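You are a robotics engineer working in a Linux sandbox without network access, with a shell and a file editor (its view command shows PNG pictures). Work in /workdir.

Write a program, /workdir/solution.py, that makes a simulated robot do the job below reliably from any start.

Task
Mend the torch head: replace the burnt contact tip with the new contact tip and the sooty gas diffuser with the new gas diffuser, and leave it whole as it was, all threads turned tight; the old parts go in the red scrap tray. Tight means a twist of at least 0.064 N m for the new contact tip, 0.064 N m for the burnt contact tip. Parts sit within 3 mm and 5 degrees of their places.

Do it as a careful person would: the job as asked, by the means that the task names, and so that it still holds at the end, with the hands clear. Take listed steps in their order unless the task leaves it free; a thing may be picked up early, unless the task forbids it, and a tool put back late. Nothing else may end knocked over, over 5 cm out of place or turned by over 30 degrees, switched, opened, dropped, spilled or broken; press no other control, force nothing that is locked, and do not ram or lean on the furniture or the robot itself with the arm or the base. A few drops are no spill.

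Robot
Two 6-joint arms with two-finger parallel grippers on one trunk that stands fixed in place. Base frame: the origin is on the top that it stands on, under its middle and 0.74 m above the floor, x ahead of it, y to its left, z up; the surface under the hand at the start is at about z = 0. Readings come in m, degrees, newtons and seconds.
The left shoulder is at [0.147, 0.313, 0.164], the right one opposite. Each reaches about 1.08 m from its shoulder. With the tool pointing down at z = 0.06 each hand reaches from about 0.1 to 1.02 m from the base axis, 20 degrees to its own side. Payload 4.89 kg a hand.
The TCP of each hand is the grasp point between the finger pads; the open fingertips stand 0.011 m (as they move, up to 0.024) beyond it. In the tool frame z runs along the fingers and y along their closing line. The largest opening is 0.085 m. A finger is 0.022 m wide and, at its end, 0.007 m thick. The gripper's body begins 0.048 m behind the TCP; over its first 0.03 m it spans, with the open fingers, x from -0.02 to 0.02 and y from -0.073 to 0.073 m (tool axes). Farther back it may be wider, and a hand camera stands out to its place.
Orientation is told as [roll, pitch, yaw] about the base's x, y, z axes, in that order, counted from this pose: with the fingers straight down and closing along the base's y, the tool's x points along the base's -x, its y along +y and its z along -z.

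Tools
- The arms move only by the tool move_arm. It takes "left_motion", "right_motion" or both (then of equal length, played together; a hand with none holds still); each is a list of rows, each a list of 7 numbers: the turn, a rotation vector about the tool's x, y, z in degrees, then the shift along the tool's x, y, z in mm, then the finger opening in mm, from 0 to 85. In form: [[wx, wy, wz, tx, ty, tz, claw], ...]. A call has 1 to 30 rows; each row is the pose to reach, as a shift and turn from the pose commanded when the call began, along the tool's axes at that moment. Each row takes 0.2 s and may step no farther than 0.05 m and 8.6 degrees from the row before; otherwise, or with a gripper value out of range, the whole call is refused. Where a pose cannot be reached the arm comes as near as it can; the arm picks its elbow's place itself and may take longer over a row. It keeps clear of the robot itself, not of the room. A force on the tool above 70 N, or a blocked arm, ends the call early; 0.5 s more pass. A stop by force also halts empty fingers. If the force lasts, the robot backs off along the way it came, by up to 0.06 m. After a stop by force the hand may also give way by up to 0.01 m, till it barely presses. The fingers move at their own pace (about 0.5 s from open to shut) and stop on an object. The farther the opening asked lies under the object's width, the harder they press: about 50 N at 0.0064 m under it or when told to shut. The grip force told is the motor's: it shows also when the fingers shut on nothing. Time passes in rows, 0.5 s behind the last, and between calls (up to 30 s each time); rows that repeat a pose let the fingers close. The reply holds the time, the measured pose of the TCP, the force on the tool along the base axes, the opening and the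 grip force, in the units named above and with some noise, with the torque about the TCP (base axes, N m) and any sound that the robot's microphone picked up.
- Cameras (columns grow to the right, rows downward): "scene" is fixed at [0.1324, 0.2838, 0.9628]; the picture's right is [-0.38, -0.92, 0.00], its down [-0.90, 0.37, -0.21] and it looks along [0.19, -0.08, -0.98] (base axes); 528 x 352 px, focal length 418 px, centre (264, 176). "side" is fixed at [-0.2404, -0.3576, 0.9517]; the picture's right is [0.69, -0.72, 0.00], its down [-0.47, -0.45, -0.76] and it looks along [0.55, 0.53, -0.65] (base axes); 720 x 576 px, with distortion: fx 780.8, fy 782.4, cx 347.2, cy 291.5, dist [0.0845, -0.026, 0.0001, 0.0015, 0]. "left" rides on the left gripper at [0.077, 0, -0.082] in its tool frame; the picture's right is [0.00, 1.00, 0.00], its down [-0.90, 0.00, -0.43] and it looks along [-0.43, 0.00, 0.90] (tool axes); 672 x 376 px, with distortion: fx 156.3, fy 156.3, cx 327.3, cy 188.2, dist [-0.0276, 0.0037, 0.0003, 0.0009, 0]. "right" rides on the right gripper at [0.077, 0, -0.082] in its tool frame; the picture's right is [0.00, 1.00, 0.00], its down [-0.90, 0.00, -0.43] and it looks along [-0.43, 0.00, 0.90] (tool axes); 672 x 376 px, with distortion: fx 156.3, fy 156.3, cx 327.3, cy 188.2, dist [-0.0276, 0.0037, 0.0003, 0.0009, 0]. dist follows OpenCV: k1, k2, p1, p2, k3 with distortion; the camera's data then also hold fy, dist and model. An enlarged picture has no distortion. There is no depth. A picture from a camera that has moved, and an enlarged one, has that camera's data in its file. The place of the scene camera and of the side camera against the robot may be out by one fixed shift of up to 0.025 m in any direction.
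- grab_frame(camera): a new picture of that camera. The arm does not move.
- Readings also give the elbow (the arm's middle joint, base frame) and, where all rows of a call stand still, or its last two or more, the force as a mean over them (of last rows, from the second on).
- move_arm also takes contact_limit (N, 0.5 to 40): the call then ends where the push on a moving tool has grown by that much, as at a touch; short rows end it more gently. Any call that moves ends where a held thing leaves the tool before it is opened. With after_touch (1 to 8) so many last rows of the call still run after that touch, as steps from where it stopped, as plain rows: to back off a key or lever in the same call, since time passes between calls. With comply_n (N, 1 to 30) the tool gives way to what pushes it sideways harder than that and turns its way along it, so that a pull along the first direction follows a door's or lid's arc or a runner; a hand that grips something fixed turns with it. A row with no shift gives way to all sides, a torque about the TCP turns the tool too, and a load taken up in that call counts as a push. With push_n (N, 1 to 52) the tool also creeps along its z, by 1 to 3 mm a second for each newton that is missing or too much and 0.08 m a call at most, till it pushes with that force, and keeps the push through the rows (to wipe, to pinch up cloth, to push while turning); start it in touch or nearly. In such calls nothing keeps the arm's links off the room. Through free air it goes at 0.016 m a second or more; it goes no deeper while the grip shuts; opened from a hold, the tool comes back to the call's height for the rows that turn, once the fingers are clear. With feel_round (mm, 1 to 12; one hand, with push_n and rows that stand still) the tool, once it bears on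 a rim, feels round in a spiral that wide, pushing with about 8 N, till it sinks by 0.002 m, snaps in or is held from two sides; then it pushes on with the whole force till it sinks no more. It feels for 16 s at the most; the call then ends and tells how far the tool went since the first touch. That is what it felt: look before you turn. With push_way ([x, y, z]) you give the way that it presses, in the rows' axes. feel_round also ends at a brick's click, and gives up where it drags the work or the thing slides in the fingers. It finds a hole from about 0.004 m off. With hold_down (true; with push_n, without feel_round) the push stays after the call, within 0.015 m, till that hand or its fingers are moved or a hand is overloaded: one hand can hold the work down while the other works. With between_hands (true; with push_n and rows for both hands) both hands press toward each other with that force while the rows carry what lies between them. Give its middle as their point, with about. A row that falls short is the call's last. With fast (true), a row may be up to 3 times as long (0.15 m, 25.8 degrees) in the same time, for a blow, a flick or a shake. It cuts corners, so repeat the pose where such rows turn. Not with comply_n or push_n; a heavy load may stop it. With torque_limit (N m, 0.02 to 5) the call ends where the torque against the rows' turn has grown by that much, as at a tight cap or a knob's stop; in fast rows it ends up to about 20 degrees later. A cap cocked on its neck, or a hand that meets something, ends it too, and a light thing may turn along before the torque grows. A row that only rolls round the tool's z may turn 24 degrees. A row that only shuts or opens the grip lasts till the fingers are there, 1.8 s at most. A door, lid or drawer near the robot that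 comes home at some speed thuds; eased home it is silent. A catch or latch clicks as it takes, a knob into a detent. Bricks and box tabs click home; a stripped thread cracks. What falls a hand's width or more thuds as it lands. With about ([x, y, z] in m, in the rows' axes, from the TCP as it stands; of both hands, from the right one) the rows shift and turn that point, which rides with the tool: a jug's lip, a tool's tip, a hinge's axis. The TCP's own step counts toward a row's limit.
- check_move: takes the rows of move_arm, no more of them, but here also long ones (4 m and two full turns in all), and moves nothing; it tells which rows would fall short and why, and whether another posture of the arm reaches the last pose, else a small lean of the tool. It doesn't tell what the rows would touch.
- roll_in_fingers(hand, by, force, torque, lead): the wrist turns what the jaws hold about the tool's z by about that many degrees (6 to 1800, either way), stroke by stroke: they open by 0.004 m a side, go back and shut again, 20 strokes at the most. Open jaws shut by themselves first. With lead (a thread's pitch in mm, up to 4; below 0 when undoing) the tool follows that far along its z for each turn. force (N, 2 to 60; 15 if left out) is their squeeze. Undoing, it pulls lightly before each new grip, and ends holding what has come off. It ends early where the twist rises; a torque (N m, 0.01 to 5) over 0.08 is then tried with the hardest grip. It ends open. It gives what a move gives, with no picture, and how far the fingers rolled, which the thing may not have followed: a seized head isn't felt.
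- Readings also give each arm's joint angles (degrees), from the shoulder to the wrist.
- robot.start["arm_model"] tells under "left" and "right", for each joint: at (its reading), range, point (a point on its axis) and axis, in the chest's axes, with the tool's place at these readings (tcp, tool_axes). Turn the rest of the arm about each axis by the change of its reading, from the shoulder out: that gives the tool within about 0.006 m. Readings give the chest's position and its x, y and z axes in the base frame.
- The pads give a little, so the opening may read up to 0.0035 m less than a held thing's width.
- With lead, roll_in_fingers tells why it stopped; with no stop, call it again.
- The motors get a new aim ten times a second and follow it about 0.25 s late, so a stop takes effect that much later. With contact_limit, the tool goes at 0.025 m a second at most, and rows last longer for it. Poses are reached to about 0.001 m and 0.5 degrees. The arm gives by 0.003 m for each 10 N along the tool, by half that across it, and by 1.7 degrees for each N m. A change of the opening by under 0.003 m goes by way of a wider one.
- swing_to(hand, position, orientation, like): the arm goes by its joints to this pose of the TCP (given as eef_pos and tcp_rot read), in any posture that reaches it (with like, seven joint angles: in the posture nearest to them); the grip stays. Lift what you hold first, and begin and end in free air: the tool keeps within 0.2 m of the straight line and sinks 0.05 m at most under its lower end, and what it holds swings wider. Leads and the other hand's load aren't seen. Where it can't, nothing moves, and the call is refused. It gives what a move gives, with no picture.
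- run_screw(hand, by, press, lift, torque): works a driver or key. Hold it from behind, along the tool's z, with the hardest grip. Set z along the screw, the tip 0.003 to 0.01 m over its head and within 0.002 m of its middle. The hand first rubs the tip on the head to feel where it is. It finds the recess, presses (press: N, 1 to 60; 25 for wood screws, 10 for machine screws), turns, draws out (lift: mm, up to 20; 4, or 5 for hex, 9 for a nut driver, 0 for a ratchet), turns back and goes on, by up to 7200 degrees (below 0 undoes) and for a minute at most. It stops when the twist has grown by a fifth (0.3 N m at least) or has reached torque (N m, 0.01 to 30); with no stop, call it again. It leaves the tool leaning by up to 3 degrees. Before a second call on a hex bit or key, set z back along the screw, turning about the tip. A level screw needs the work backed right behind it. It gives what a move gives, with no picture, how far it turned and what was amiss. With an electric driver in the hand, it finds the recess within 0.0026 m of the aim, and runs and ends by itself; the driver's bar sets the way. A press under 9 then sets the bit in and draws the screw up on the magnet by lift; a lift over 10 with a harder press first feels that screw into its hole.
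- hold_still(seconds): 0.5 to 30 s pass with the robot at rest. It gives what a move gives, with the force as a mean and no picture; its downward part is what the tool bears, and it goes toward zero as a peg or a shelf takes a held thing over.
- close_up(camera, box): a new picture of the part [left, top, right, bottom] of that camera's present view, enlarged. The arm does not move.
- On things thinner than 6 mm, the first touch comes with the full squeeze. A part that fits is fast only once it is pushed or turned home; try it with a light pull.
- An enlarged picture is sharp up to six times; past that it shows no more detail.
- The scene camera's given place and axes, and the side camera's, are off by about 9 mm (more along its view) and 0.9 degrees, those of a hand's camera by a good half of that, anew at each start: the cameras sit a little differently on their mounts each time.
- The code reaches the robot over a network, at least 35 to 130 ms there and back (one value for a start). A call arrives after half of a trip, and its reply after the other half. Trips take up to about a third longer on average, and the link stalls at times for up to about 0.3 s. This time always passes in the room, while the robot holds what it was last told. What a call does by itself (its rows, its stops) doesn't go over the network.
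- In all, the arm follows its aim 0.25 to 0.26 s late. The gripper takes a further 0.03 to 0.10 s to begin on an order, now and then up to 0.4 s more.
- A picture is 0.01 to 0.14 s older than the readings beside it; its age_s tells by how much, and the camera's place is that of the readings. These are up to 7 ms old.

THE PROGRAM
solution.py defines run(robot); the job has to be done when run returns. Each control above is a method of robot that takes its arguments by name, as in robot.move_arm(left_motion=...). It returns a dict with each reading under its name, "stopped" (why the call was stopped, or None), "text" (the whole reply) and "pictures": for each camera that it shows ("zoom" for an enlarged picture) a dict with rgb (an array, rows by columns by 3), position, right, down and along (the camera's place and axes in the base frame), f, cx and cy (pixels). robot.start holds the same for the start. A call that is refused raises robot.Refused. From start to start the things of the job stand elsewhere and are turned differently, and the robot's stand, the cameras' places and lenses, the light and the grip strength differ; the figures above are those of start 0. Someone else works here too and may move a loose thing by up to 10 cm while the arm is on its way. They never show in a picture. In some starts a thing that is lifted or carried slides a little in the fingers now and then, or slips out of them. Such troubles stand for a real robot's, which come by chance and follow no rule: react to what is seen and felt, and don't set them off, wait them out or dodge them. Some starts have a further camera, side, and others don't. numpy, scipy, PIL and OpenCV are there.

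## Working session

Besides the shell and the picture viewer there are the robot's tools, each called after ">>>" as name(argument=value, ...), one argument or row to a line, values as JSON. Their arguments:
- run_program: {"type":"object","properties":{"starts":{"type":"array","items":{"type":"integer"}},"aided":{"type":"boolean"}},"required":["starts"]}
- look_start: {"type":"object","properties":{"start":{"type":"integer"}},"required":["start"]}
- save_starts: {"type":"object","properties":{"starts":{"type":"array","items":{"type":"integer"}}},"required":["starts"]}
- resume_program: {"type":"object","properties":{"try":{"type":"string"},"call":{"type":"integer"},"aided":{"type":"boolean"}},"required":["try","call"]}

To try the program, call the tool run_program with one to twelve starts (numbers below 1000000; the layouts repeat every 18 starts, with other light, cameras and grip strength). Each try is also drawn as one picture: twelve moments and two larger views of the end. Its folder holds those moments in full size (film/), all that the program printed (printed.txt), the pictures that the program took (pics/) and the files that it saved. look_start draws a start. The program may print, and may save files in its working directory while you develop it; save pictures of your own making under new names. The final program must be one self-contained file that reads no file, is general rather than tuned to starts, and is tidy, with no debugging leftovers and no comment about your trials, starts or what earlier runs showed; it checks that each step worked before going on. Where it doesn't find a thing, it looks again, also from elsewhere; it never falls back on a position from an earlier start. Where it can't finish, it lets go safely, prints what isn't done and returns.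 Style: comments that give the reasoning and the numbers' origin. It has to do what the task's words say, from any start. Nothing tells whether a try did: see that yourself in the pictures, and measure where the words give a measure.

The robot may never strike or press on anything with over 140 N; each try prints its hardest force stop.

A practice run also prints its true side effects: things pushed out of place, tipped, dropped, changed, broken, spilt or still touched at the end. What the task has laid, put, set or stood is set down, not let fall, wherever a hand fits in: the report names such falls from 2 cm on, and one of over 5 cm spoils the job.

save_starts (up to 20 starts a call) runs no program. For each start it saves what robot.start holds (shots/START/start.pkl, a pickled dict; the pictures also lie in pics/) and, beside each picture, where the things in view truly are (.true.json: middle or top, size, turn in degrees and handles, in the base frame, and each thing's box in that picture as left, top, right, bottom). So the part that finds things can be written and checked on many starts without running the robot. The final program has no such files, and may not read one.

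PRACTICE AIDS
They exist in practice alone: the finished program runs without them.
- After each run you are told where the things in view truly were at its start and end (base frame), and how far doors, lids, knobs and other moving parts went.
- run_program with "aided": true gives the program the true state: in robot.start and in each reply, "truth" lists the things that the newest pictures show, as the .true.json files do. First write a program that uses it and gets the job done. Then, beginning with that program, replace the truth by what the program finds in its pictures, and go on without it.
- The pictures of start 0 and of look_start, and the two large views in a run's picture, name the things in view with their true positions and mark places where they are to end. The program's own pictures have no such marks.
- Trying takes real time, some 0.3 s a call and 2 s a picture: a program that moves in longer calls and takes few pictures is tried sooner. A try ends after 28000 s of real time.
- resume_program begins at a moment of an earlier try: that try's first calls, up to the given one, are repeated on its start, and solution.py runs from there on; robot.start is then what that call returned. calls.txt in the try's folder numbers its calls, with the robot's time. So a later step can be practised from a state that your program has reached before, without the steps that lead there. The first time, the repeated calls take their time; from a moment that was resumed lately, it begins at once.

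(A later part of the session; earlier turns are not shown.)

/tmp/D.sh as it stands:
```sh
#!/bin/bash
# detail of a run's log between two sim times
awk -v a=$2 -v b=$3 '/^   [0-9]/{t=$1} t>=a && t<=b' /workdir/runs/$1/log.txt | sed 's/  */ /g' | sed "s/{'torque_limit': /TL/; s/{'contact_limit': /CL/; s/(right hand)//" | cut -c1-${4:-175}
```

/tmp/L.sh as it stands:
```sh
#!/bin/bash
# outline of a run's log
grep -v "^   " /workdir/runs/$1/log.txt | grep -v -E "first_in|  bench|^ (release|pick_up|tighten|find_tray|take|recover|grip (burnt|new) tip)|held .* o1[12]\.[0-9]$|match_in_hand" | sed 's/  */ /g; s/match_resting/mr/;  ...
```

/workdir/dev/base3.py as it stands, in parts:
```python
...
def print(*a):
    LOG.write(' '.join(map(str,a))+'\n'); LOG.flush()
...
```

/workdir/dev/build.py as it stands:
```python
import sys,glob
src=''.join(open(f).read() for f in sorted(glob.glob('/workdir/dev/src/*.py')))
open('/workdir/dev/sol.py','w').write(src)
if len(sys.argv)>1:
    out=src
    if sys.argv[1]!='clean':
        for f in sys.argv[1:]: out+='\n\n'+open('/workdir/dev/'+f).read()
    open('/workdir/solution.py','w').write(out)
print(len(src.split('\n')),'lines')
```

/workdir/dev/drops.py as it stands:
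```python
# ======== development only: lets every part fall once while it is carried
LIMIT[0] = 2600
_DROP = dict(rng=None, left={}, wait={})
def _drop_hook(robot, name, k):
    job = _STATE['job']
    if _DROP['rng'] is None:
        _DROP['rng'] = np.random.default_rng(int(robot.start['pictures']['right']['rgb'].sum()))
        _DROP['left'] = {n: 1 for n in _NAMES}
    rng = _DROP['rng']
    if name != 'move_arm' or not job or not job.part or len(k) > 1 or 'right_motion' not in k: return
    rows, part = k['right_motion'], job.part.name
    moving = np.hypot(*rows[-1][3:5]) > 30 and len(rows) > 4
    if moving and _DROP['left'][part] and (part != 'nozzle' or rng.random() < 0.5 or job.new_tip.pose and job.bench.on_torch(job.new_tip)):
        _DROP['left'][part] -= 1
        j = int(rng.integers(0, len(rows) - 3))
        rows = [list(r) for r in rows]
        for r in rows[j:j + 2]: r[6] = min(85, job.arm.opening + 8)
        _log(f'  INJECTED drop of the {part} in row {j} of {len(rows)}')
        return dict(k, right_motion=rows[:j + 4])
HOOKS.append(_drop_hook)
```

View /workdir/runs/022_start14/film.png

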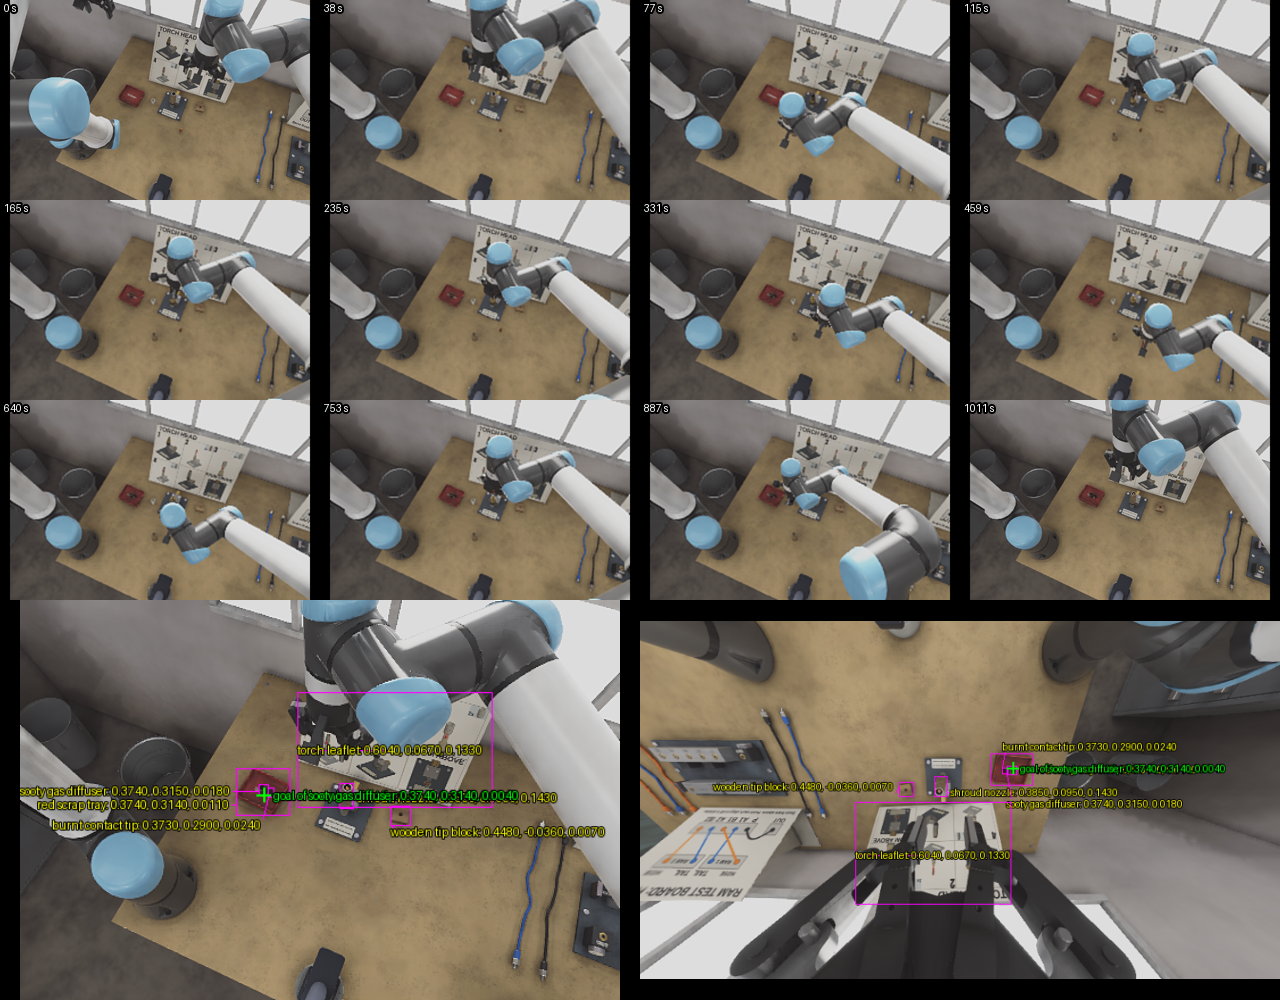

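```bash
cd /workdir; grep -n -A12 "put the sooty diffuser in the tray" runs/022_start6/log.txt | head -16 | sed 's/  */ /g' | cut -c1-150; awk '$0 ~ /1[12][0-9]\.[0-9]/' runs/022_start6/calls.txt | head -30 | cut -c1-100
```

```text
77:== attempt put the sooty diffuser in the tray sooty diffuser t=117
78- find_tray t=117
79- first_in_reach t=117
80- chose [408.6 303.4 181. -0. 0. ] open 20 cost 0.0 (0.9s)
81- 120.5 mv11 [ -0. 0. -0.1 -24.2 209.1 33. 8. ] -> [408.1 302.7 180.8] [ 0. 0. -0.1] F [0.5 0.2 0. ] T-0.03 o20.3 g55 
82- 121.5 rest F [-0.1 -0.1 -0.5] T0.00
83- bench torch [385. 95. 0.] tray (array([352.5, 303.5, 11. ]), -6) block [448.4 -84.4 7. ] leaflet [610.1 90.8 120.8] bare 153
84- put_down t=122
85- first_in_reach t=122
86- chose [352.2 303.5 36.4 0. 0. ] open 30 cost 0.0 (8.4s)
87- 128.1 mv8 [-0. 0. -0.2 56. 0.9 63.9 8. ] -> [353.9 305. 117.5] [ 0.2 -0.3 0.3] F [ 0.2 0.4 -0.5] T0.01 o20.3 g56 
88- 129.1 rest F [ 0.5 0.2 -0.4] T-0.01
89- match_in_hand #5 shot12 sooty diffuser met 0.63 like 0.14 c [ 0.4 -0. -16.5] axis [ 0. -0. 1.] err [ 0.5 -0.2 -0.1] tilt 1 (0.4s)
--
435:== attempt put the sooty diffuser in the tray sooty diffuser t=566
436- find_tray t=566
61 110.0 s move_arm
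62 110.8 s move_arm
63 112.3 s move_arm
64 114.1 s move_arm
65 117.1 s move_arm
66 117.5 s check_move
67 120.5 s move_arm
68 121.5 s hold_still
69 121.6 s close_up
70 125.4 s check_move
71 128.1 s move_arm
72 129.1 s hold_still
73 129.2 s close_up
```

```bash
cd /workdir; cat > solution.py <<'E'
def run(robot):
    r = robot.move_arm(right_motion=[[0, 0, 0, 0, 0, 0, 30]] * 6)
    print(r['text'][-300:])
    robot.move_arm(right_motion=[[0, 0, 0, 0, 0, -20 * k, 30] for k in range(1, 6)])
    robot.hold_still(seconds=2)
E
```

```text
(no output)
```

>>> resume_program(
  try="022_start6",
  call=72,
  aided=true,
)

```text
start 6: the program ran to its end; ended at 135 s after 3 calls; force stops 0; side effects: none; picture: runs/023_start6/film.png
truly, at the start (base frame, m): new gas diffuser middle [0.286, 0.029, 0.014], turned -80.0 degrees; new contact tip middle [0.259, 0.095, 0.02], turned 131.0 degrees; shroud nozzle middle [0.385, 0.095, 0.143], turned -90.0 degrees; burnt contact tip middle [0.385, 0.095, 0.157], turned -90.0 degrees; red scrap tray top [0.352, 0.303, 0.004], turned -96.0 degrees; torch leaflet middle [0.605, 0.092, 0.133], turned -91.0 degrees; wooden tip block middle [0.445, -0.081, 0.007], turned -56.0 degrees; red scrap tray middle [0.352, 0.303, 0.011], turned -96.0 degrees
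truly, at the end (base frame, m): new gas diffuser middle [0.286, 0.029, 0.014], turned -80.0 degrees; new contact tip middle [0.259, 0.095, 0.02], turned 131.0 degrees; shroud nozzle middle [0.305, -0.096, 0.038], turned -90.0 degrees; burnt contact tip middle [0.385, 0.095, 0.157], turned -90.0 degrees; sooty gas diffuser middle [0.354, 0.284, 0.014], turned 26.0 degrees; red scrap tray top [0.352, 0.303, 0.004], turned -96.0 degrees; red scrap tray middle [0.352, 0.303, 0.011], turned -96.0 degrees; torch leaflet middle [0.605, 0.092, 0.133], turned -91.0 degrees; wooden tip block middle [0.445, -0.081, 0.007], turned -56.0 degrees
grip_force: 0.1
right_joint angles: [58.1, 43.8, 0.0, 62.9, 106.8, 90.0, 57.6]
right_elbow: [0.2095, -0.1687, 0.4698]
right joints allow a turn about the tool's z of: [110.0, -230.0]
chest position: [0.0002, -0.0001, 0.1641]
chest axes: [[1.0, 0.0, 0.0], [0.0, 1.0, 0.0], [0.0, 0.0, 1.0]]
heard: thud
```

```bash
cd /workdir; python3 dev/build.py harness.py drops.py; grep -h "match_in_hand" runs/022_start*/log.txt | sed 's/  */ /g; s/match_in_hand #[0-9]* shot[0-9]* //; s/axis \[[^]]*\] //; s/([0-9.]*s)//' | sort | awk '{printf "%s |", $0; if (NR%2==0) print ""}'; echo; grep -h "match_on_torch" runs/022_start*/log.txt | sed 's/  */ /g; s/match_on_torch #[0-9]* shot[0-9]* //; s/c \[[^]]*\] axis \[[^]]*\] //; s/([0-9.]*s)//' | sort | awk '{printf "%s |", $0; if (NR%2==0) print ""}'
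```

```text
1547 lines
 burnt tip met 0.36 like 0.17 c [ 0.4 -0. -14.9] err [ 0.3 0.4 -0. ] tilt 0  | burnt tip met 0.37 like 0.02 c [ -0.4 0. -15.1] err [-0. -0.3 -0.1] tilt 0  |
 burnt tip met 0.44 like 0.08 c [ -0.4 0. -13.4] err [-0.2 -0.2 0.4] tilt 0  | burnt tip met 0.45 like 0.08 c [ -0. 0. -13.3] err [-0.2 0.6 -0.3] tilt 0  |
 burnt tip met 0.46 like 0.02 c [ -0.6 -0. -13.4] err [-0.6 -0.5 0.1] tilt 0  | burnt tip met 0.47 like 0.05 c [ 0.4 0. -14.6] err [ 0.2 -0.4 0.3] tilt 0  |
 burnt tip met 0.52 like 0.05 c [ 0.5 0. -14.4] err [ 0.2 -0.2 -0.7] tilt 0  | burnt tip met 0.55 like 0.12 c [ 0.3 -0. -14. ] err [ 0.3 -0.3 -0.5] tilt 0  |
 new diffuser met 0.61 like 0.69 c [ -0.3 -0. -15.9] err [-0.4 0.1 0.2] tilt 0  | new diffuser met 0.69 like 0.68 c [ -0.2 0. -15.7] err [ 0.3 -0.3 0.7] tilt 1  |
 new diffuser met 0.70 like 0.70 c [ 0.4 0. -16.5] err [-0.1 0.1 -0.2] tilt 0  | new diffuser met 0.70 like 0.72 c [ 0.2 -0. -14.3] err [-0.4 -0.6 -0.2] tilt 0  |
 new diffuser met 0.75 like 0.70 c [ 0.2 0. -16.3] err [-0.1 -0.2 0. ] tilt 0  | new diffuser met 0.78 like 0.66 c [ -0.3 0. -15.5] err [ 0.3 -0.5 -0.2] tilt 1  |
 new diffuser met 0.80 like 0.57 c [ 0.3 0. -16.4] err [-0. -0.1 0.2] tilt 1  | new diffuser met 0.82 like 0.65 c [ -0.3 0. -15.3] err [-1.2 0.5 0.3] tilt 0  |
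 new tip met 0.44 like 0.41 c [ -0.3 0. -16.4] err [-0.1 0.4 0.1] tilt 1  | new tip met 0.55 like 0.66 c [ 0.2 -0. -15.9] err [ 0.1 0.1 -0.1] tilt 1  |
 new tip met 0.57 like 0.61 c [ -0.2 0. -16.6] err [-0.5 0.6 -0.5] tilt 1  | new tip met 0.58 like 0.76 c [ 0.4 -0. -15.6] err [-0.4 -0.3 0.2] tilt 0  |
 new tip met 0.60 like 0.65 c [ -0.1 -0. -16.6] err [ 0.3 -0.3 0.1] tilt 0  | new tip met 0.61 like 0.61 c [ -0.6 -0. -17.1] err [-0.6 0.3 -1.2] tilt 1  |
 new tip met 0.67 like 0.81 c [ -0. 0. -16.3] err [-0.3 0.3 -0.6] tilt 1  | new tip met 0.67 like 0.84 c [ 0.1 -0. -15.7] err [-0.3 0.2 0.2] tilt 0  |
 nozzle met 0.67 like 0.24 c [ 0.4 0. -6.8] err [-0.3 -0. 0.2] tilt 0  | nozzle met 0.71 like 0.01 c [ 0.5 0.1 -7.1] err [-0.1 -0.3 0. ] tilt 0  |
 nozzle met 0.71 like 0.03 c [ 0.3 -0. -6.3] err [0.2 0.4 0.8] tilt 0  | nozzle met 0.73 like 0.01 c [ 0. 0. -7.6] err [0.2 0.5 0.6] tilt 0  |
 nozzle met 0.73 like 0.01 c [-0.2 0. -6.7] err [-0.3 -0.1 -0.7] tilt 0  | nozzle met 0.74 like 0.01 c [-0.2 0. -6. ] err [-0.2 0.4 0.1] tilt 0  |
 nozzle met 0.77 like 0.00 c [ 0.4 -0. -6.9] err [-0.3 0.4 0.2] tilt 0  | nozzle met 0.77 like 0.51 c [-0.1 -0.1 -7.2] err [ 0.1 0.4 -0.1] tilt 0  |
 nozzle met 0.79 like 0.10 c [-0.6 -0. -7.1] err [-0.2 -0.1 0.1] tilt 0  | nozzle met 0.80 like 0.00 c [-0.4 -0.1 -8.1] err [0.4 0.1 0.3] tilt 0  |
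 nozzle met 0.81 like 0.46 c [-0.1 0.1 -6.3] err [-0.3 0.4 -0. ] tilt 1  | nozzle met 0.83 like 0.00 c [-0.1 -0. -7.3] err [0.5 0.2 0.1] tilt 0  |
 nozzle met 0.83 like 0.01 c [ -0.2 0. -10. ] err [-0.4 -0. 0.1] tilt 0  | nozzle met 0.84 like 0.00 c [ 0.7 0. -7.9] err [-0. 0.1 -0. ] tilt 0  |
 nozzle met 0.84 like 0.00 c [-0.3 -0. -6.6] err [0.2 0.3 0.1] tilt 0  | nozzle met 0.87 like 0.01 c [ 0.3 -0. -6.3] err [0.4 0.5 0.2] tilt 0  |
 sooty diffuser met 0.63 like 0.14 c [ 0.4 -0. -16.5] err [ 0.5 -0.2 -0.1] tilt 1  | sooty diffuser met 0.65 like 0.05 c [ -0.2 -0. -16.7] err [-0. -0.4 -0.5] tilt 0  |
 sooty diffuser met 0.66 like 0.09 c [ -0. -0. -14.7] err [ 0.3 -0.3 -0.4] tilt 0  | sooty diffuser met 0.66 like 0.10 c [ 0.3 -0. -15.8] err [ 0.1 0.3 -0.2] tilt 0  |
 sooty diffuser met 0.69 like 0.04 c [ -0.1 -0. -15.9] err [ 0.4 -0.1 0.8] tilt 1  | sooty diffuser met 0.71 like 0.06 c [ 0. -0. -16.4] err [ 0.3 -0.5 0.3] tilt 1  |
 sooty diffuser met 0.75 like 0.03 c [ -0.2 0. -15.3] err [ 0.1 -0. -0.3] tilt 0  | sooty diffuser met 0.76 like 0.08 c [ 0.1 0. -15.9] err [-0.4 0. 0.2] tilt 0  |

 burnt tip met 0.79 like 0.51 err [ 1. 0.2 -1.7] tilt 0  | burnt tip met 0.79 like 0.83 err [-1. -0. 1.4] tilt 0  |
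 burnt tip met 0.81 like 0.56 err [-1.1 0. 1.3] tilt 0  | burnt tip met 0.81 like 0.72 err [ 0.6 -0. -1.5] tilt 0  |
 burnt tip met 0.81 like 0.84 err [ 0.5 -0.2 -1.4] tilt 0  | burnt tip met 0.83 like 0.79 err [-1.1 0.3 1.7] tilt 0  |
 burnt tip met 0.85 like 0.73 err [-1. 0.2 1.7] tilt 0  | burnt tip met 0.86 like 0.71 err [-1.1 0.3 1.4] tilt 0  |
 new diffuser met 0.83 like 0.86 err [-1.1 -0.4 2.8] tilt 0  | new diffuser met 0.84 like 0.90 err [-1. 0.2 2.1] tilt 0  |
 new diffuser met 0.86 like 0.89 err [-0.7 -0.1 0.7] tilt 0  | new diffuser met 0.88 like 0.82 err [-1.2 0.5 2.6] tilt 0  |
 new diffuser met 0.89 like 0.89 err [-1. 0.2 2. ] tilt 0  | new diffuser met 0.89 like 0.89 err [-1.1 -0.3 1.9] tilt 0  |
 new diffuser met 0.90 like 0.91 err [-1. 0.5 1.7] tilt 0  | new diffuser met 0.92 like 0.91 err [-1.1 0.2 1.5] tilt 0  |
 new tip met 0.36 like 0.01 err [145.6 118.3 149.8] tilt 90  | new tip met 0.37 like 0.01 err [ 60.1 20. 149.2] tilt 104  |
 new tip met 0.40 like 0.01 err [ 90.6 46. 149.7] tilt 90  | new tip met 0.83 like 0.40 err [-1. -0.1 2.2] tilt 0  |
 new tip met 0.83 like 0.61 err [ 0.5 0.2 -0.9] tilt 0  | new tip met 0.87 like 0.67 err [-0.8 0.2 2.5] tilt 0  |
 new tip met 0.90 like 0.65 err [ 0.9 0.1 -1.5] tilt 0  | new tip met 0.92 like 0.60 err [-1. 0.1 2.4] tilt 0  |
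 new tip met 0.92 like 0.65 err [-0.5 0.3 1.4] tilt 0  | new tip met 0.93 like 0.57 err [-0.9 0.3 2. ] tilt 0  |
 new tip met 0.94 like 0.42 err [-1. 0. 2.4] tilt 0  | nozzle met 0.26 like 0.64 err [118.4 97. 145.1] tilt 90  |
 nozzle met 0.26 like 0.64 err [171. 10.4 132.5] tilt 0  | nozzle met 0.78 like 0.67 err [ 0.3 -0.1 -1.2] tilt 0  |
 nozzle met 0.91 like 0.78 err [-0.9 0.3 1.8] tilt 0  | nozzle met 0.92 like 0.64 err [-0.8 -0.1 1.3] tilt 0  |
 nozzle met 0.93 like 0.67 err [-0.5 0.2 0.9] tilt 0  | nozzle met 0.94 like 0.71 err [0. 0.1 1.3] tilt 1  |
 nozzle met 0.94 like 0.72 err [-0.6 -0. 1.7] tilt 0  | nozzle met 0.94 like 0.83 err [0.1 0.1 0.9] tilt 1  |
 nozzle met 0.95 like 0.66 err [-0. -0.1 -0.4] tilt 0  | nozzle met 0.95 like 0.70 err [0.1 0.3 0.4] tilt 0  |
 nozzle met 0.95 like 0.71 err [-0.8 0.1 1.7] tilt 0  | nozzle met 0.96 like 0.63 err [-0.8 0.3 1.6] tilt 0  |
 nozzle met 0.96 like 0.65 err [-0.7 0.3 1.6] tilt 0  | nozzle met 0.96 like 0.74 err [-0.7 0.1 1.5] tilt 0  |
 nozzle met 0.96 like 0.80 err [ 0.4 0.1 -0.3] tilt 0  | nozzle met 0.97 like 0.62 err [0. 0.3 0.1] tilt 0  |
 nozzle met 0.97 like 0.70 err [-0.8 0.1 1.4] tilt 0  | sooty diffuser met 0.73 like 0.42 err [-0.8 0.4 2.2] tilt 0  |
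 sooty diffuser met 0.75 like 0.41 err [-0.8 0.1 1.8] tilt 0  | sooty diffuser met 0.75 like 0.57 err [-0.9 0. 1.9] tilt 0  |
 sooty diffuser met 0.76 like 0.35 err [-1. 0.1 2.2] tilt 0  | sooty diffuser met 0.81 like 0.37 err [-1. -0.2 2.2] tilt 0  |
 sooty diffuser met 0.82 like 0.33 err [-1. 0.4 1.8] tilt 0  | sooty diffuser met 0.83 like 0.54 err [-0.9 -0. 1.4] tilt 0  |
 sooty diffuser met 0.85 like 0.43 err [-1. 0.3 2.6] tilt 0  |
```

>>> run_program(
  starts=[2,3,4,5],
  aided=true,
)

```text
start 2: the program ran to its end; ended at 1333 s after 795 calls; force stops 0; side effects: none; picture: runs/024_start2/film.png
truly, at the start (base frame, m): new gas diffuser middle [0.278, 0.035, 0.014], turned -47.0 degrees; new contact tip middle [0.429, -0.124, 0.02], turned 174.0 degrees; shroud nozzle middle [0.385, 0.095, 0.143], turned -90.0 degrees; burnt contact tip middle [0.385, 0.095, 0.157], turned -90.0 degrees; red scrap tray top [0.378, 0.247, 0.004], turned -70.0 degrees; torch leaflet middle [0.599, 0.004, 0.133], turned -85.0 degrees; wooden tip block middle [0.344, -0.002, 0.007], turned -100.0 degrees; red scrap tray middle [0.378, 0.247, 0.011], turned -70.0 degrees
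truly, at the end (base frame, m): new gas diffuser middle [0.385, 0.095, 0.141], turned 8.0 degrees; new contact tip middle [0.385, 0.095, 0.157], turned -91.0 degrees; shroud nozzle middle [0.386, 0.095, 0.143], turned 49.0 degrees; burnt contact tip middle [0.215, 0.205, 0.006], turned 90.0 degrees; sooty gas diffuser middle [0.377, 0.251, 0.014], turned 33.0 degrees; red scrap tray top [0.376, 0.255, 0.004], turned -66.0 degrees; wooden tip block middle [0.344, -0.002, 0.007], turned -100.0 degrees; red scrap tray middle [0.376, 0.255, 0.011], turned -66.0 degrees; torch leaflet middle [0.601, 0.003, 0.133], turned -86.0 degrees
set the nozzle aside: the part has slipped out of the fingers
put the sooty diffuser in the tray: the part has slipped out of the fingers
put the sooty diffuser in the tray: the hand met something on its way down
put the sooty diffuser in the tray: the hand met something on its way down
put the sooty diffuser in the tray: the hand met something on its way down
put the sooty diffuser in the tray: the hand met something on its way down
put the sooty diffuser in the tray: the hand met something on its way down
put the burnt tip in the tray: the part has slipped out of the fingers
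put the burnt tip in the tray: the hand finds no room there
put the burnt tip in the tray: the hand finds no room there
put the burnt tip in the tray: the hand finds no room there
put the burnt tip in the tray: the hand finds no room there
put the burnt tip in the tray: the hand finds no room there
put the burnt tip in the tray: the hand finds no room there
put the burnt tip in the tray: the hand finds no room there
put the burnt tip in the tray: the hand finds no room there
put the burnt tip in the tray: the hand finds no room there
screw the new tip in: the part has slipped out of the fingers
the new tip is tight at 0.12 N m
put the new diffuser on: the part has slipped out of the fingers
put the burnt tip in the tray: the hand finds no room there
put the burnt tip in the tray: the hand finds no room there
put the burnt tip in the tray: the hand finds no room there
put the burnt tip in the tray: the hand finds no room there
put the burnt tip in the tray: the hand finds no room there
put the burnt tip in the tray: the hand finds no room there
put the burnt tip in the tray: the hand finds no room there
put the burnt tip in the tray: the hand finds no room there
put the burnt tip in the tray: the hand finds no room there
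put the burnt tip in the tray: the hand finds no room there
not done: put the burnt tip in the tray
sim 1333 s, real 2015 s, 81 pictures

start 3: the program ran to its end; ended at 925 s after 524 calls; force stops 0; side effects: none; picture: runs/024_start3/film.png
truly, at the start (base frame, m): new gas diffuser middle [0.204, 0.088, 0.014], turned 106.0 degrees; new contact tip middle [0.405, -0.071, 0.02], turned -29.0 degrees; shroud nozzle middle [0.385, 0.095, 0.143], turned -90.0 degrees; burnt contact tip middle [0.385, 0.095, 0.157], turned -90.0 degrees; red scrap tray top [0.299, 0.25, 0.004], turned -99.0 degrees; torch leaflet middle [0.596, 0.092, 0.133], turned -88.0 degrees
truly, at the end (base frame, m): new gas diffuser middle [0.352, 0.093, 0.022], turned 106.0 degrees; new contact tip middle [0.385, 0.095, 0.157], turned 151.0 degrees; shroud nozzle middle [0.365, -0.185, 0.038], turned -90.0 degrees; burnt contact tip middle [0.308, 0.224, 0.01], turned 60.0 degrees; sooty gas diffuser middle [0.299, 0.25, 0.018], turned -90.0 degrees; red scrap tray top [0.299, 0.25, 0.004], turned -99.0 degrees; torch leaflet middle [0.596, 0.092, 0.133], turned -88.0 degrees; red scrap tray middle [0.299, 0.25, 0.011], turned -99.0 degrees; wooden tip block middle [0.255, -0.068, 0.007], turned -117.0 degrees
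put the sooty diffuser in the tray: the part has slipped out of the fingers
put the burnt tip in the tray: the part has slipped out of the fingers
screw the new tip in: the part has slipped out of the fingers
screw the new tip in: the fingers shut to 0.0 mm on a part of 12 mm
the new tip is tight at 0.12 N m
put the new diffuser on: the part has slipped out of the fingers
put the new diffuser on: not found: new diffuser
put the new diffuser on: the hand finds no room there
put the new diffuser on: the hand finds no room there
put the new diffuser on: the hand finds no room there
put the new diffuser on: not found: new diffuser
not done: put the new diffuser on
not done: click the nozzle on
sim 925 s, real 1337 s, 70 pictures

start 4: the program ran to its end; ended at 690 s after 409 calls; force stops 0; side effects: big nozzle is still touched; picture: runs/024_start4/film.png
truly, at the start (base frame, m): new gas diffuser middle [0.248, 0.13, 0.014], turned 33.0 degrees; new contact tip middle [0.366, 0.194, 0.02], turned 102.0 degrees; shroud nozzle middle [0.335, 0.095, 0.143], turned -90.0 degrees; burnt contact tip middle [0.335, 0.095, 0.157], turned -90.0 degrees; red scrap tray top [0.322, 0.29, 0.004], turned -91.0 degrees; torch leaflet middle [0.536, 0.193, 0.133], turned -88.0 degrees
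truly, at the end (base frame, m): new gas diffuser middle [0.248, 0.13, 0.014], turned 33.0 degrees; new contact tip middle [0.366, 0.194, 0.02], turned 102.0 degrees; shroud nozzle middle [0.374, -0.126, 0.033], turned -174.0 degrees; sooty gas diffuser middle [0.335, 0.095, 0.141], turned -90.0 degrees; red scrap tray top [0.322, 0.29, 0.004], turned -91.0 degrees; wooden tip block middle [0.205, -0.064, 0.007], turned -95.0 degrees; blue air hose middle [0.335, -0.375, 0.005]; blue hose plug middle [0.501, -0.375, 0.008], turned -90.0 degrees; black air hose middle [0.335, -0.431, 0.005]; blue hose plug middle [0.169, -0.375, 0.008], turned -90.0 degrees; black hose plug middle [0.501, -0.434, 0.007], turned -91.0 degrees; torch leaflet middle [0.536, 0.193, 0.133], turned -88.0 degrees; red scrap tray middle [0.322, 0.29, 0.011], turned -91.0 degrees
set the nozzle aside: the part has slipped out of the fingers
set the nozzle aside: the arm fell short of its aim
set the nozzle aside: the hand met something on its way down
set the nozzle aside: the hand met something on its way down
set the nozzle aside: the hand met something on its way down
set the nozzle aside: the hand met something on its way down
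set the nozzle aside: the hand met something on its way down
set the nozzle aside: the hand met something on its way down
set the nozzle aside: the hand met something on its way down
set the nozzle aside: the hand met something on its way down
let go safely: the hand met something on its way down
let go safely: the hand met something on its way down
let go safely: the hand met something on its way down
let go safely: the hand met something on its way down
let go safely: the hand met something on its way down
let go safely: the hand met something on its way down
let go safely: the hand met something on its way down
let go safely: the hand met something on its way down
let go safely: the hand met something on its way down
let go safely: the hand met something on its way down
move the hand clear: the hand met something on its way down
move the hand clear: the hand met something on its way down
move the hand clear: the hand met something on its way down
move the hand clear: the hand met something on its way down
move the hand clear: the hand met something on its way down
move the hand clear: the hand met something on its way down
move the hand clear: the hand met something on its way down
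move the hand clear: the hand met something on its way down
move the hand clear: the hand met something on its way down
move the hand clear: the hand met something on its way down
not done: set the nozzle aside
not done: take the sooty diffuser off
not done: put the sooty diffuser in the tray
not done: unscrew the burnt tip
not done: put the burnt tip in the tray
not done: screw the new tip in
not done: put the new diffuser on
not done: click the nozzle on
sim 690 s, real 1123 s, 14 pictures

start 5: the program ran to its end; ended at 932 s after 522 calls; force stops 0; side effects: none; picture: runs/024_start5/film.png
truly, at the start (base frame, m): new gas diffuser middle [0.363, 0.21, 0.014], turned -93.0 degrees; new contact tip middle [0.19, 0.22, 0.02], turned -165.0 degrees; shroud nozzle middle [0.335, 0.095, 0.143], turned -90.0 degrees; burnt contact tip middle [0.335, 0.095, 0.157], turned -90.0 degrees; red scrap tray top [0.307, 0.307, 0.004], turned -120.0 degrees; torch leaflet middle [0.548, -0.011, 0.133], turned -99.0 degrees; wooden tip block middle [0.178, -0.007, 0.007], turned -111.0 degrees
truly, at the end (base frame, m): new gas diffuser middle [0.335, 0.095, 0.141], turned 18.0 degrees; new contact tip middle [0.335, 0.095, 0.157], turned 130.0 degrees; shroud nozzle middle [0.335, 0.095, 0.143], turned -131.0 degrees; burnt contact tip middle [0.297, 0.289, 0.024], turned -134.0 degrees; sooty gas diffuser middle [0.308, 0.308, 0.014], turned -120.0 degrees; red scrap tray top [0.307, 0.307, 0.004], turned -120.0 degrees; torch leaflet middle [0.548, -0.011, 0.133], turned -99.0 degrees; red scrap tray middle [0.307, 0.307, 0.011], turned -120.0 degrees; wooden tip block middle [0.178, -0.007, 0.007], turned -111.0 degrees
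put the sooty diffuser in the tray: the part has slipped out of the fingers
put the burnt tip in the tray: the part has slipped out of the fingers
screw the new tip in: the part has slipped out of the fingers
the new tip is tight at 0.11 N m
put the new diffuser on: the part has slipped out of the fingers
click the nozzle on: the part has slipped out of the fingers
done: the torch head is mended and the old parts are in the tray
sim 932 s, real 1366 s, 59 pictures
```

```bash
cd /workdir; /tmp/L.sh 024_start4 | sed -n '/set the nozzle/,$p' | head -24; /tmp/D.sh 024_start4 108 150 250 | head -50
```

```text
== attempt set the nozzle aside nozzle t=78
 put_down t=78
 chose [345.2 -95. 46.3 -0. 0. ] open 37 cost 1.9 (3.0s)
 INJECTED drop of the nozzle in row 9 of 15
 SETBACK the part has slipped out of the fingers
 find nozzle t=86
 mt #4 shot10 nozzle met 0.28 like 0.43 c [334.9 96.2 152.1] [0.01 0. 1. ] err [-53.1 82.2 138.1] tilt 90 (0.6s)
 survey t=90
 mr #5 shot12 nozzle met 0.80 like 0.70 c [387.5 14.1 13.5] [0.98 0.19 0. ] err [-0.5 0.1 -0.5] tilt 90 (3.7s)
 chose [387.5 14.1 115.5 0. 0. ] open 37 cost 0.0 (3.9s)
 mr #6 shot13 nozzle met 0.78 like 0.76 c [387.8 14.5 13.7] [0.98 0.19 0. ] err [-0.2 0.5 -0.3] tilt 90 (2.9s)
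 chose [ 385.3 7. 17.9 -109.1 55. ] open 85 cost 22.6 (19.1s)
 grip nozzle t=145
 held [ -0.7 -38. -18.8] [0. 1. 0.] o47.1
 SETBACK the arm fell short of its aim
 put_down t=154
 chose [ 375.6 -125. 34.3 0. 0. ] open 37 cost 21.3 (5.5s)
 SETBACK the hand met something on its way down
 put_down t=174
 chose [ 375.6 -155. 34.3 0. 0. ] open 37 cost 20.3 (1.8s)
 SETBACK the hand met something on its way down
 put_down t=189
 chose [ 405.6 -155. 34.3 0. 0. ] open 37 cost 20.3 (2.3s)
 SETBACK the hand met something on its way down
 119.7 mv2 [ 0. 0. 0. 0. 0. 0. 85.] -> [384.1 16.9 114.8] [-0.1 0.1 -0.2] F [ 0.4 -0.3 0.6] T0.01 o85.2 g0 
 125.3 mv19 [-51.9 37. 99.3 -1.2 -9.8 8.9 85. ] -> [385.1 4.3 108. ] [ -0.1 54.9 -109.2] F [-0.9 -0.2 -0.3] T0.01 o85.2 g0 
 126.1 mv1 [-0. 0.1 -0. 1.2 -0.6 1.7 85. ] -> [386.1 7.5 107.2] [ 0. 55. -109.1] F [ 0.9 -0.5 0.4] T0.03 o85.2 g0 
 126.9 mv1 [-0. 0. 0. 0.2 -0.5 -0.8 85. ] -> [386.5 6.4 108.5] [ -0.1 55. -109.1] F [ 0.5 -1. 0.4] T-0.02 o85.2 g0 
 127.7 mv1 [-0.1 0. 0. -0.2 -1.1 0.4 85. ] -> [384.5 6.9 107.1] [ 0. 55. -109.] F [-0.4 -0.6 -0.1] T0.01 o85.2 g0 
 128.5 mv1 [-0.1 0. 0.1 0.8 0.5 -0.2 85. ] -> [384.7 7.1 108.4] [ -0.1 55. -109.1] F [ 0.5 0.2 -0.1] T0.00 o85.2 g0 
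 129.3 mv1 [-0.1 0. 0. -0.2 0.4 0.3 85. ] -> [385. 7.8 108.1] [ 0. 55. -109.1] F [-0.3 0. -0.1] T-0.02 o85.2 g0 
 130.1 mv1 [-0. 0. 0. -0.4 0.4 -0.4 85. ] -> [385.4 6.5 108.2] [ -0.1 55. -109.1] F [-0.5 0.6 0. ] T0.00 o85.2 g0 
 130.9 mv1 [-0.1 0. 0. 0.1 -0.2 0.4 85. ] -> [385.6 6.3 108.1] [ 0.4 55.1 -109. ] F [ 0.5 -0.2 -0.2] T-0.01 o85.2 g0 
 131.7 mv1 [ 0.3 -0.1 0.1 0.2 -0.5 0.4 85. ] -> [385.2 7.5 108. ] [ 0.4 55.1 -109. ] F [ 0.8 -0.5 0.5] T0.00 o85.2 g0 
 135.2 mv14 [ 0.4 0. 0. -53.4 -0.3 37.2 85. ] CL4.0} -> [386. 9.1 42.5] [ -0.3 54.8 -109.1] F [-0.4 0.7 -0.9] T0.02 o85.2 g0 
 136.1 mv1 [-0.3 0.2 0. -1. -0. -1.4 85. ] -> [386. 6.5 41.6] [ 0.4 55.1 -109. ] F [-1. 0.5 -0.9] T-0.02 o85.2 g0 
 136.9 mv1 [ 0.3 -0.1 0.1 0.7 -0.7 -0.2 85. ] -> [385.6 7.5 42.2] [ -0.3 54.8 -109.1] F [ 0.3 -0.5 0.3] T-0.02 o85.2 g0 
 137.8 mv1 [-0.3 0.2 0. -0.1 -0.1 -0.5 85. ] -> [384.4 6.8 43.8] [ 0.1 55.3 -109.2] F [-0.3 0.4 0.2] T0.03 o85.2 g0 
 138.6 mv1 [ 0.2 -0.2 -0. -0.6 0.6 0.9 85. ] -> [384.6 6. 42.5] [ -0.1 55.3 -109.2] F [-0.5 0.1 -0.4] T0.00 o85.2 g0 
 139.3 mv1 [-0. -0.2 -0. 0.5 0.2 0.8 85. ] -> [386. 7.4 42.2] [ -0.3 54.6 -109.4] F [-0.1 -0.1 1. ] T-0.01 o85.2 g0 
 140.1 mv1 [-0.1 0.3 -0.1 -0.1 -0.5 -0.5 85. ] -> [384.3 6.7 42.4] [ 0.5 54.9 -108.8] F [ 0.1 -0.4 0.5] T0.00 o85.2 g0 
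 140.9 mv1 [ 0.3 0.1 0.1 0.4 0.6 0.4 85. ] -> [384.2 6.9 43.2] [ -0.1 55.3 -109.2] F [-0.1 0.1 0.6] T0.01 o85.2 g0 
 141.8 mv1 [-0. -0.2 -0. -0.2 0.8 0.6 85. ] -> [385.1 7.1 42.1] [ -0.1 55.3 -109.2] F [-0.3 0.1 0.2] T-0.02 o85.2 g0 
 144.4 mv10 [ -0.1 0. 0. -19.9 0. 13.8 85. ] CL4.0} -> [386.4 7.3 17.4] [ 0. 55.3 -109.2] F [ 0.5 -0.1 -0.5] T0.00 o85.2 g0 
 145.2 mv1 [ 0.1 -0.2 -0. 0.1 -0.8 -0.7 85. ] -> [385.3 7. 17.2] [ -0.3 54.6 -108.9] F [-0.3 0.7 0.3] T0.00 o85.2 g0 
 grip nozzle t=145
 147.3 mv4 [ 0. 0. 0. 0. 0. 0. 15.] -> [388.9 -2.9 24.1] [ 1.7 54.8 -110. ] F [ 8.5 -28.1 14.6] T-1.22 o47.1 g41 
 held [ -0.7 -38. -18.8] [0. 1. 0.] o47.1
 149.2 mv5 [ 1.7 0. 0. 8.2 0.2 -5.8 15. ] -> [386.7 6.1 29.7] [ -1.2 55.1 -108.7] F [ 0.4 -2.4 5.1] T-0.05 o26.8 g47 
 SETBACK the arm fell short of its aim
 recover t=149
```

View /workdir/runs/024_start4/film.png

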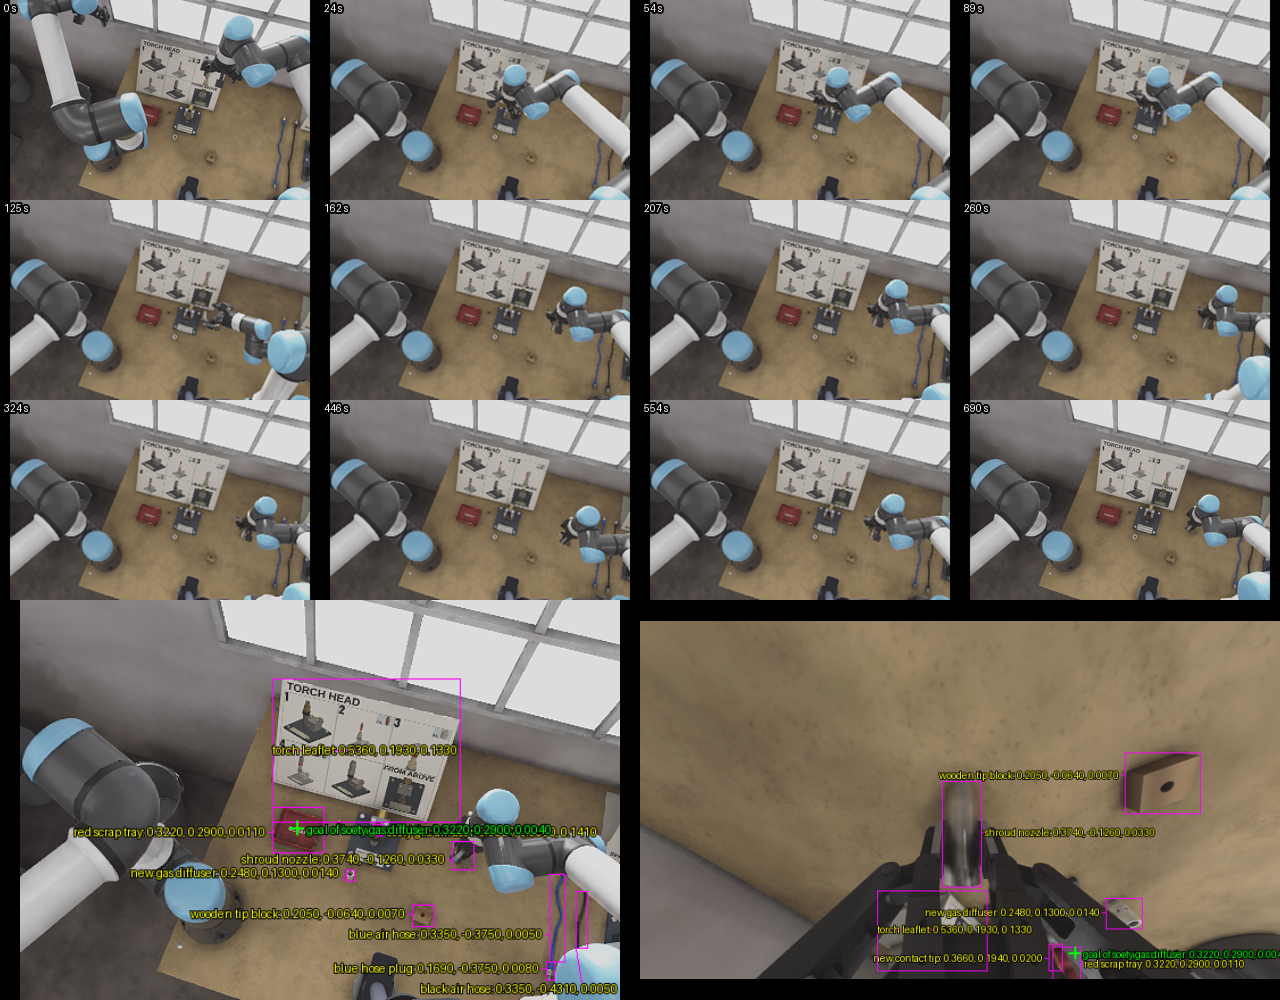

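```bash
cd /workdir; /tmp/L.sh 024_start2 | sed -n '/put the sooty diffuser in/,/screw the new/p' | grep -v "chose .* cost 0.0" | head -70; grep "check:" runs/024_start2/log.txt | sed 's/  */ /g; s/.*(row [0-9]*://; s/short by.*//' | sort | uniq -c
```

```text
== attempt put the sooty diffuser in the tray sooty diffuser t=177
 INJECTED drop of the sooty diffuser in row 4 of 9
 SETBACK the part has slipped out of the fingers
 find sooty diffuser t=185
 mt #7 shot15 sooty diffuser met 0.36 like 0.05 c [385. 95.8 139.4] [0. 0. 1.] err [-93. -93.2 129.4] tilt 90 (0.3s)
 survey t=189
 mr #8 shot17 sooty diffuser met 0.74 like 0.68 c [477.8 188.8 10. ] [ 0.17 -0.99 -0. ] err [-0.2 -0.2 0. ] tilt 90 (1.8s)
 mr #9 shot18 sooty diffuser met 0.72 like 0.61 c [478. 189.1 10. ] [-0.16 0.99 -0. ] err [0. 0.1 0. ] tilt 90 (2.0s)
 chose [478. 189.1 25.1 9.3 0. ] open 38 cost 5.0 (15.6s)
 SETBACK the hand met something on its way down
 find sooty diffuser t=229
 mr #10 shot20 sooty diffuser met 0.73 like 0.80 c [478.4 188.9 10. ] [ 0.16 -0.99 0. ] err [-0.6 -0.1 -0. ] tilt 90 (1.9s)
 chose [478.4 188.9 25.1 9.1 0. ] open 38 cost 5.0 (13.9s)
 SETBACK the hand met something on its way down
 find sooty diffuser t=264
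 mr #11 shot22 sooty diffuser met 0.73 like 0.71 c [479.1 189.3 10.1] [-0.15 0.99 -0. ] err [0.1 0.3 0.1] tilt 90 (1.6s)
 chose [469. 196.6 26.6 -36.1 -15. ] open 44 cost 13.5 (14.2s)
 SETBACK the hand met something on its way down
 find sooty diffuser t=295
 mr #12 shot24 sooty diffuser met 0.71 like 0.78 c [479.3 189.2 10. ] [-0.14 0.99 -0. ] err [0.3 0.2 0. ] tilt 90 (2.1s)
 chose [474.3 195.4 24.8 -51.7 0. ] open 41 cost 13.3 (14.7s)
 SETBACK the hand met something on its way down
 find sooty diffuser t=324
 mr #13 shot26 sooty diffuser met 0.66 like 0.69 c [479.5 189.4 10.1] [-0.14 0.99 0. ] err [-0.5 0.4 0.1] tilt 90 (1.9s)
 chose [471.8 199.2 26.8 128.1 15. ] open 41 cost 13.9 (15.2s)
 SETBACK the hand met something on its way down
 find sooty diffuser t=364
 mr #14 shot28 sooty diffuser met 0.72 like 0.65 c [479.7 189.2 10.1] [-0.14 0.99 0. ] err [-0.3 0.2 0.1] tilt 90 (1.2s)
 chose [475.7 188.6 25.2 7.8 0. ] open 38 cost 5.5 (11.1s)
 grip sooty diffuser t=386
 held [ 4.2 -14. -15.3] [0. 1. 0.] o28.0
 put_down t=396
 chose [375.4 245.4 31.3 30. 0. ] open 38 cost 0.2 (9.7s)
 find sooty diffuser t=425
 mr #15 shot31 sooty diffuser met 0.75 like 0.81 c [378. 247.3 14. ] [ 0.51 -0.86 0. ] err [-0. 0.3 0. ] tilt 90 (2.1s)
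== attempt unscrew the burnt tip burnt tip t=428
 find burnt tip t=428
 mt #16 shot32 burnt tip met 0.78 like 0.77 c [385.9 95. 155.6] [0. 0. 1.] err [ 0.9 0. -1.4] tilt 0 (0.3s)
 unscrew burnt tip t=436
== attempt put the burnt tip in the tray burnt tip t=524
 INJECTED drop of the burnt tip in row 14 of 20
 SETBACK the part has slipped out of the fingers
 find burnt tip t=535
 mt #17 shot34 burnt tip met 0.33 like 0.01 c [384. 94.9 157.4] [ 0. -0. 1.] err [ -56. -102.1 151.4] tilt 90 (0.2s)
 survey t=540
 mr #18 shot36 burnt tip met 0.72 like 0.73 c [440.2 197.1 6. ] [ 0.99 0.12 -0. ] err [ 0.2 0.1 -0. ] tilt 90 (3.2s)
 mr #19 shot37 burnt tip met 0.68 like 0.64 c [440. 196.9 5.8] [ 0.99 0.12 -0. ] err [ 0. -0.1 -0.2] tilt 90 (4.5s)
 chose [438. 199.6 25.7 -53.1 -15. ] open 51 cost 12.6 (14.1s)
 put_down t=593
 SETBACK the hand finds no room there
 put_down t=600
 SETBACK the hand finds no room there
 put_down t=606
 SETBACK the hand finds no room there
 put_down t=612
 SETBACK the hand finds no room there
 put_down t=619
 SETBACK the hand finds no room there
 put_down t=625
 SETBACK the hand finds no room there
 put_down t=632
 SETBACK the hand finds no room there
 put_down t=639
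 SETBACK the hand finds no room there
 put_down t=646
 SETBACK the hand finds no room there
== attempt let go safely t=646
 put_down t=650
 chose [511.6 325. 28.4 0. -15.4] open 22 cost 1.4 (1.9s)
== attempt screw the new tip in new tip t=674
      5  joint 3 at its end (1 is at the shoulder); 
```

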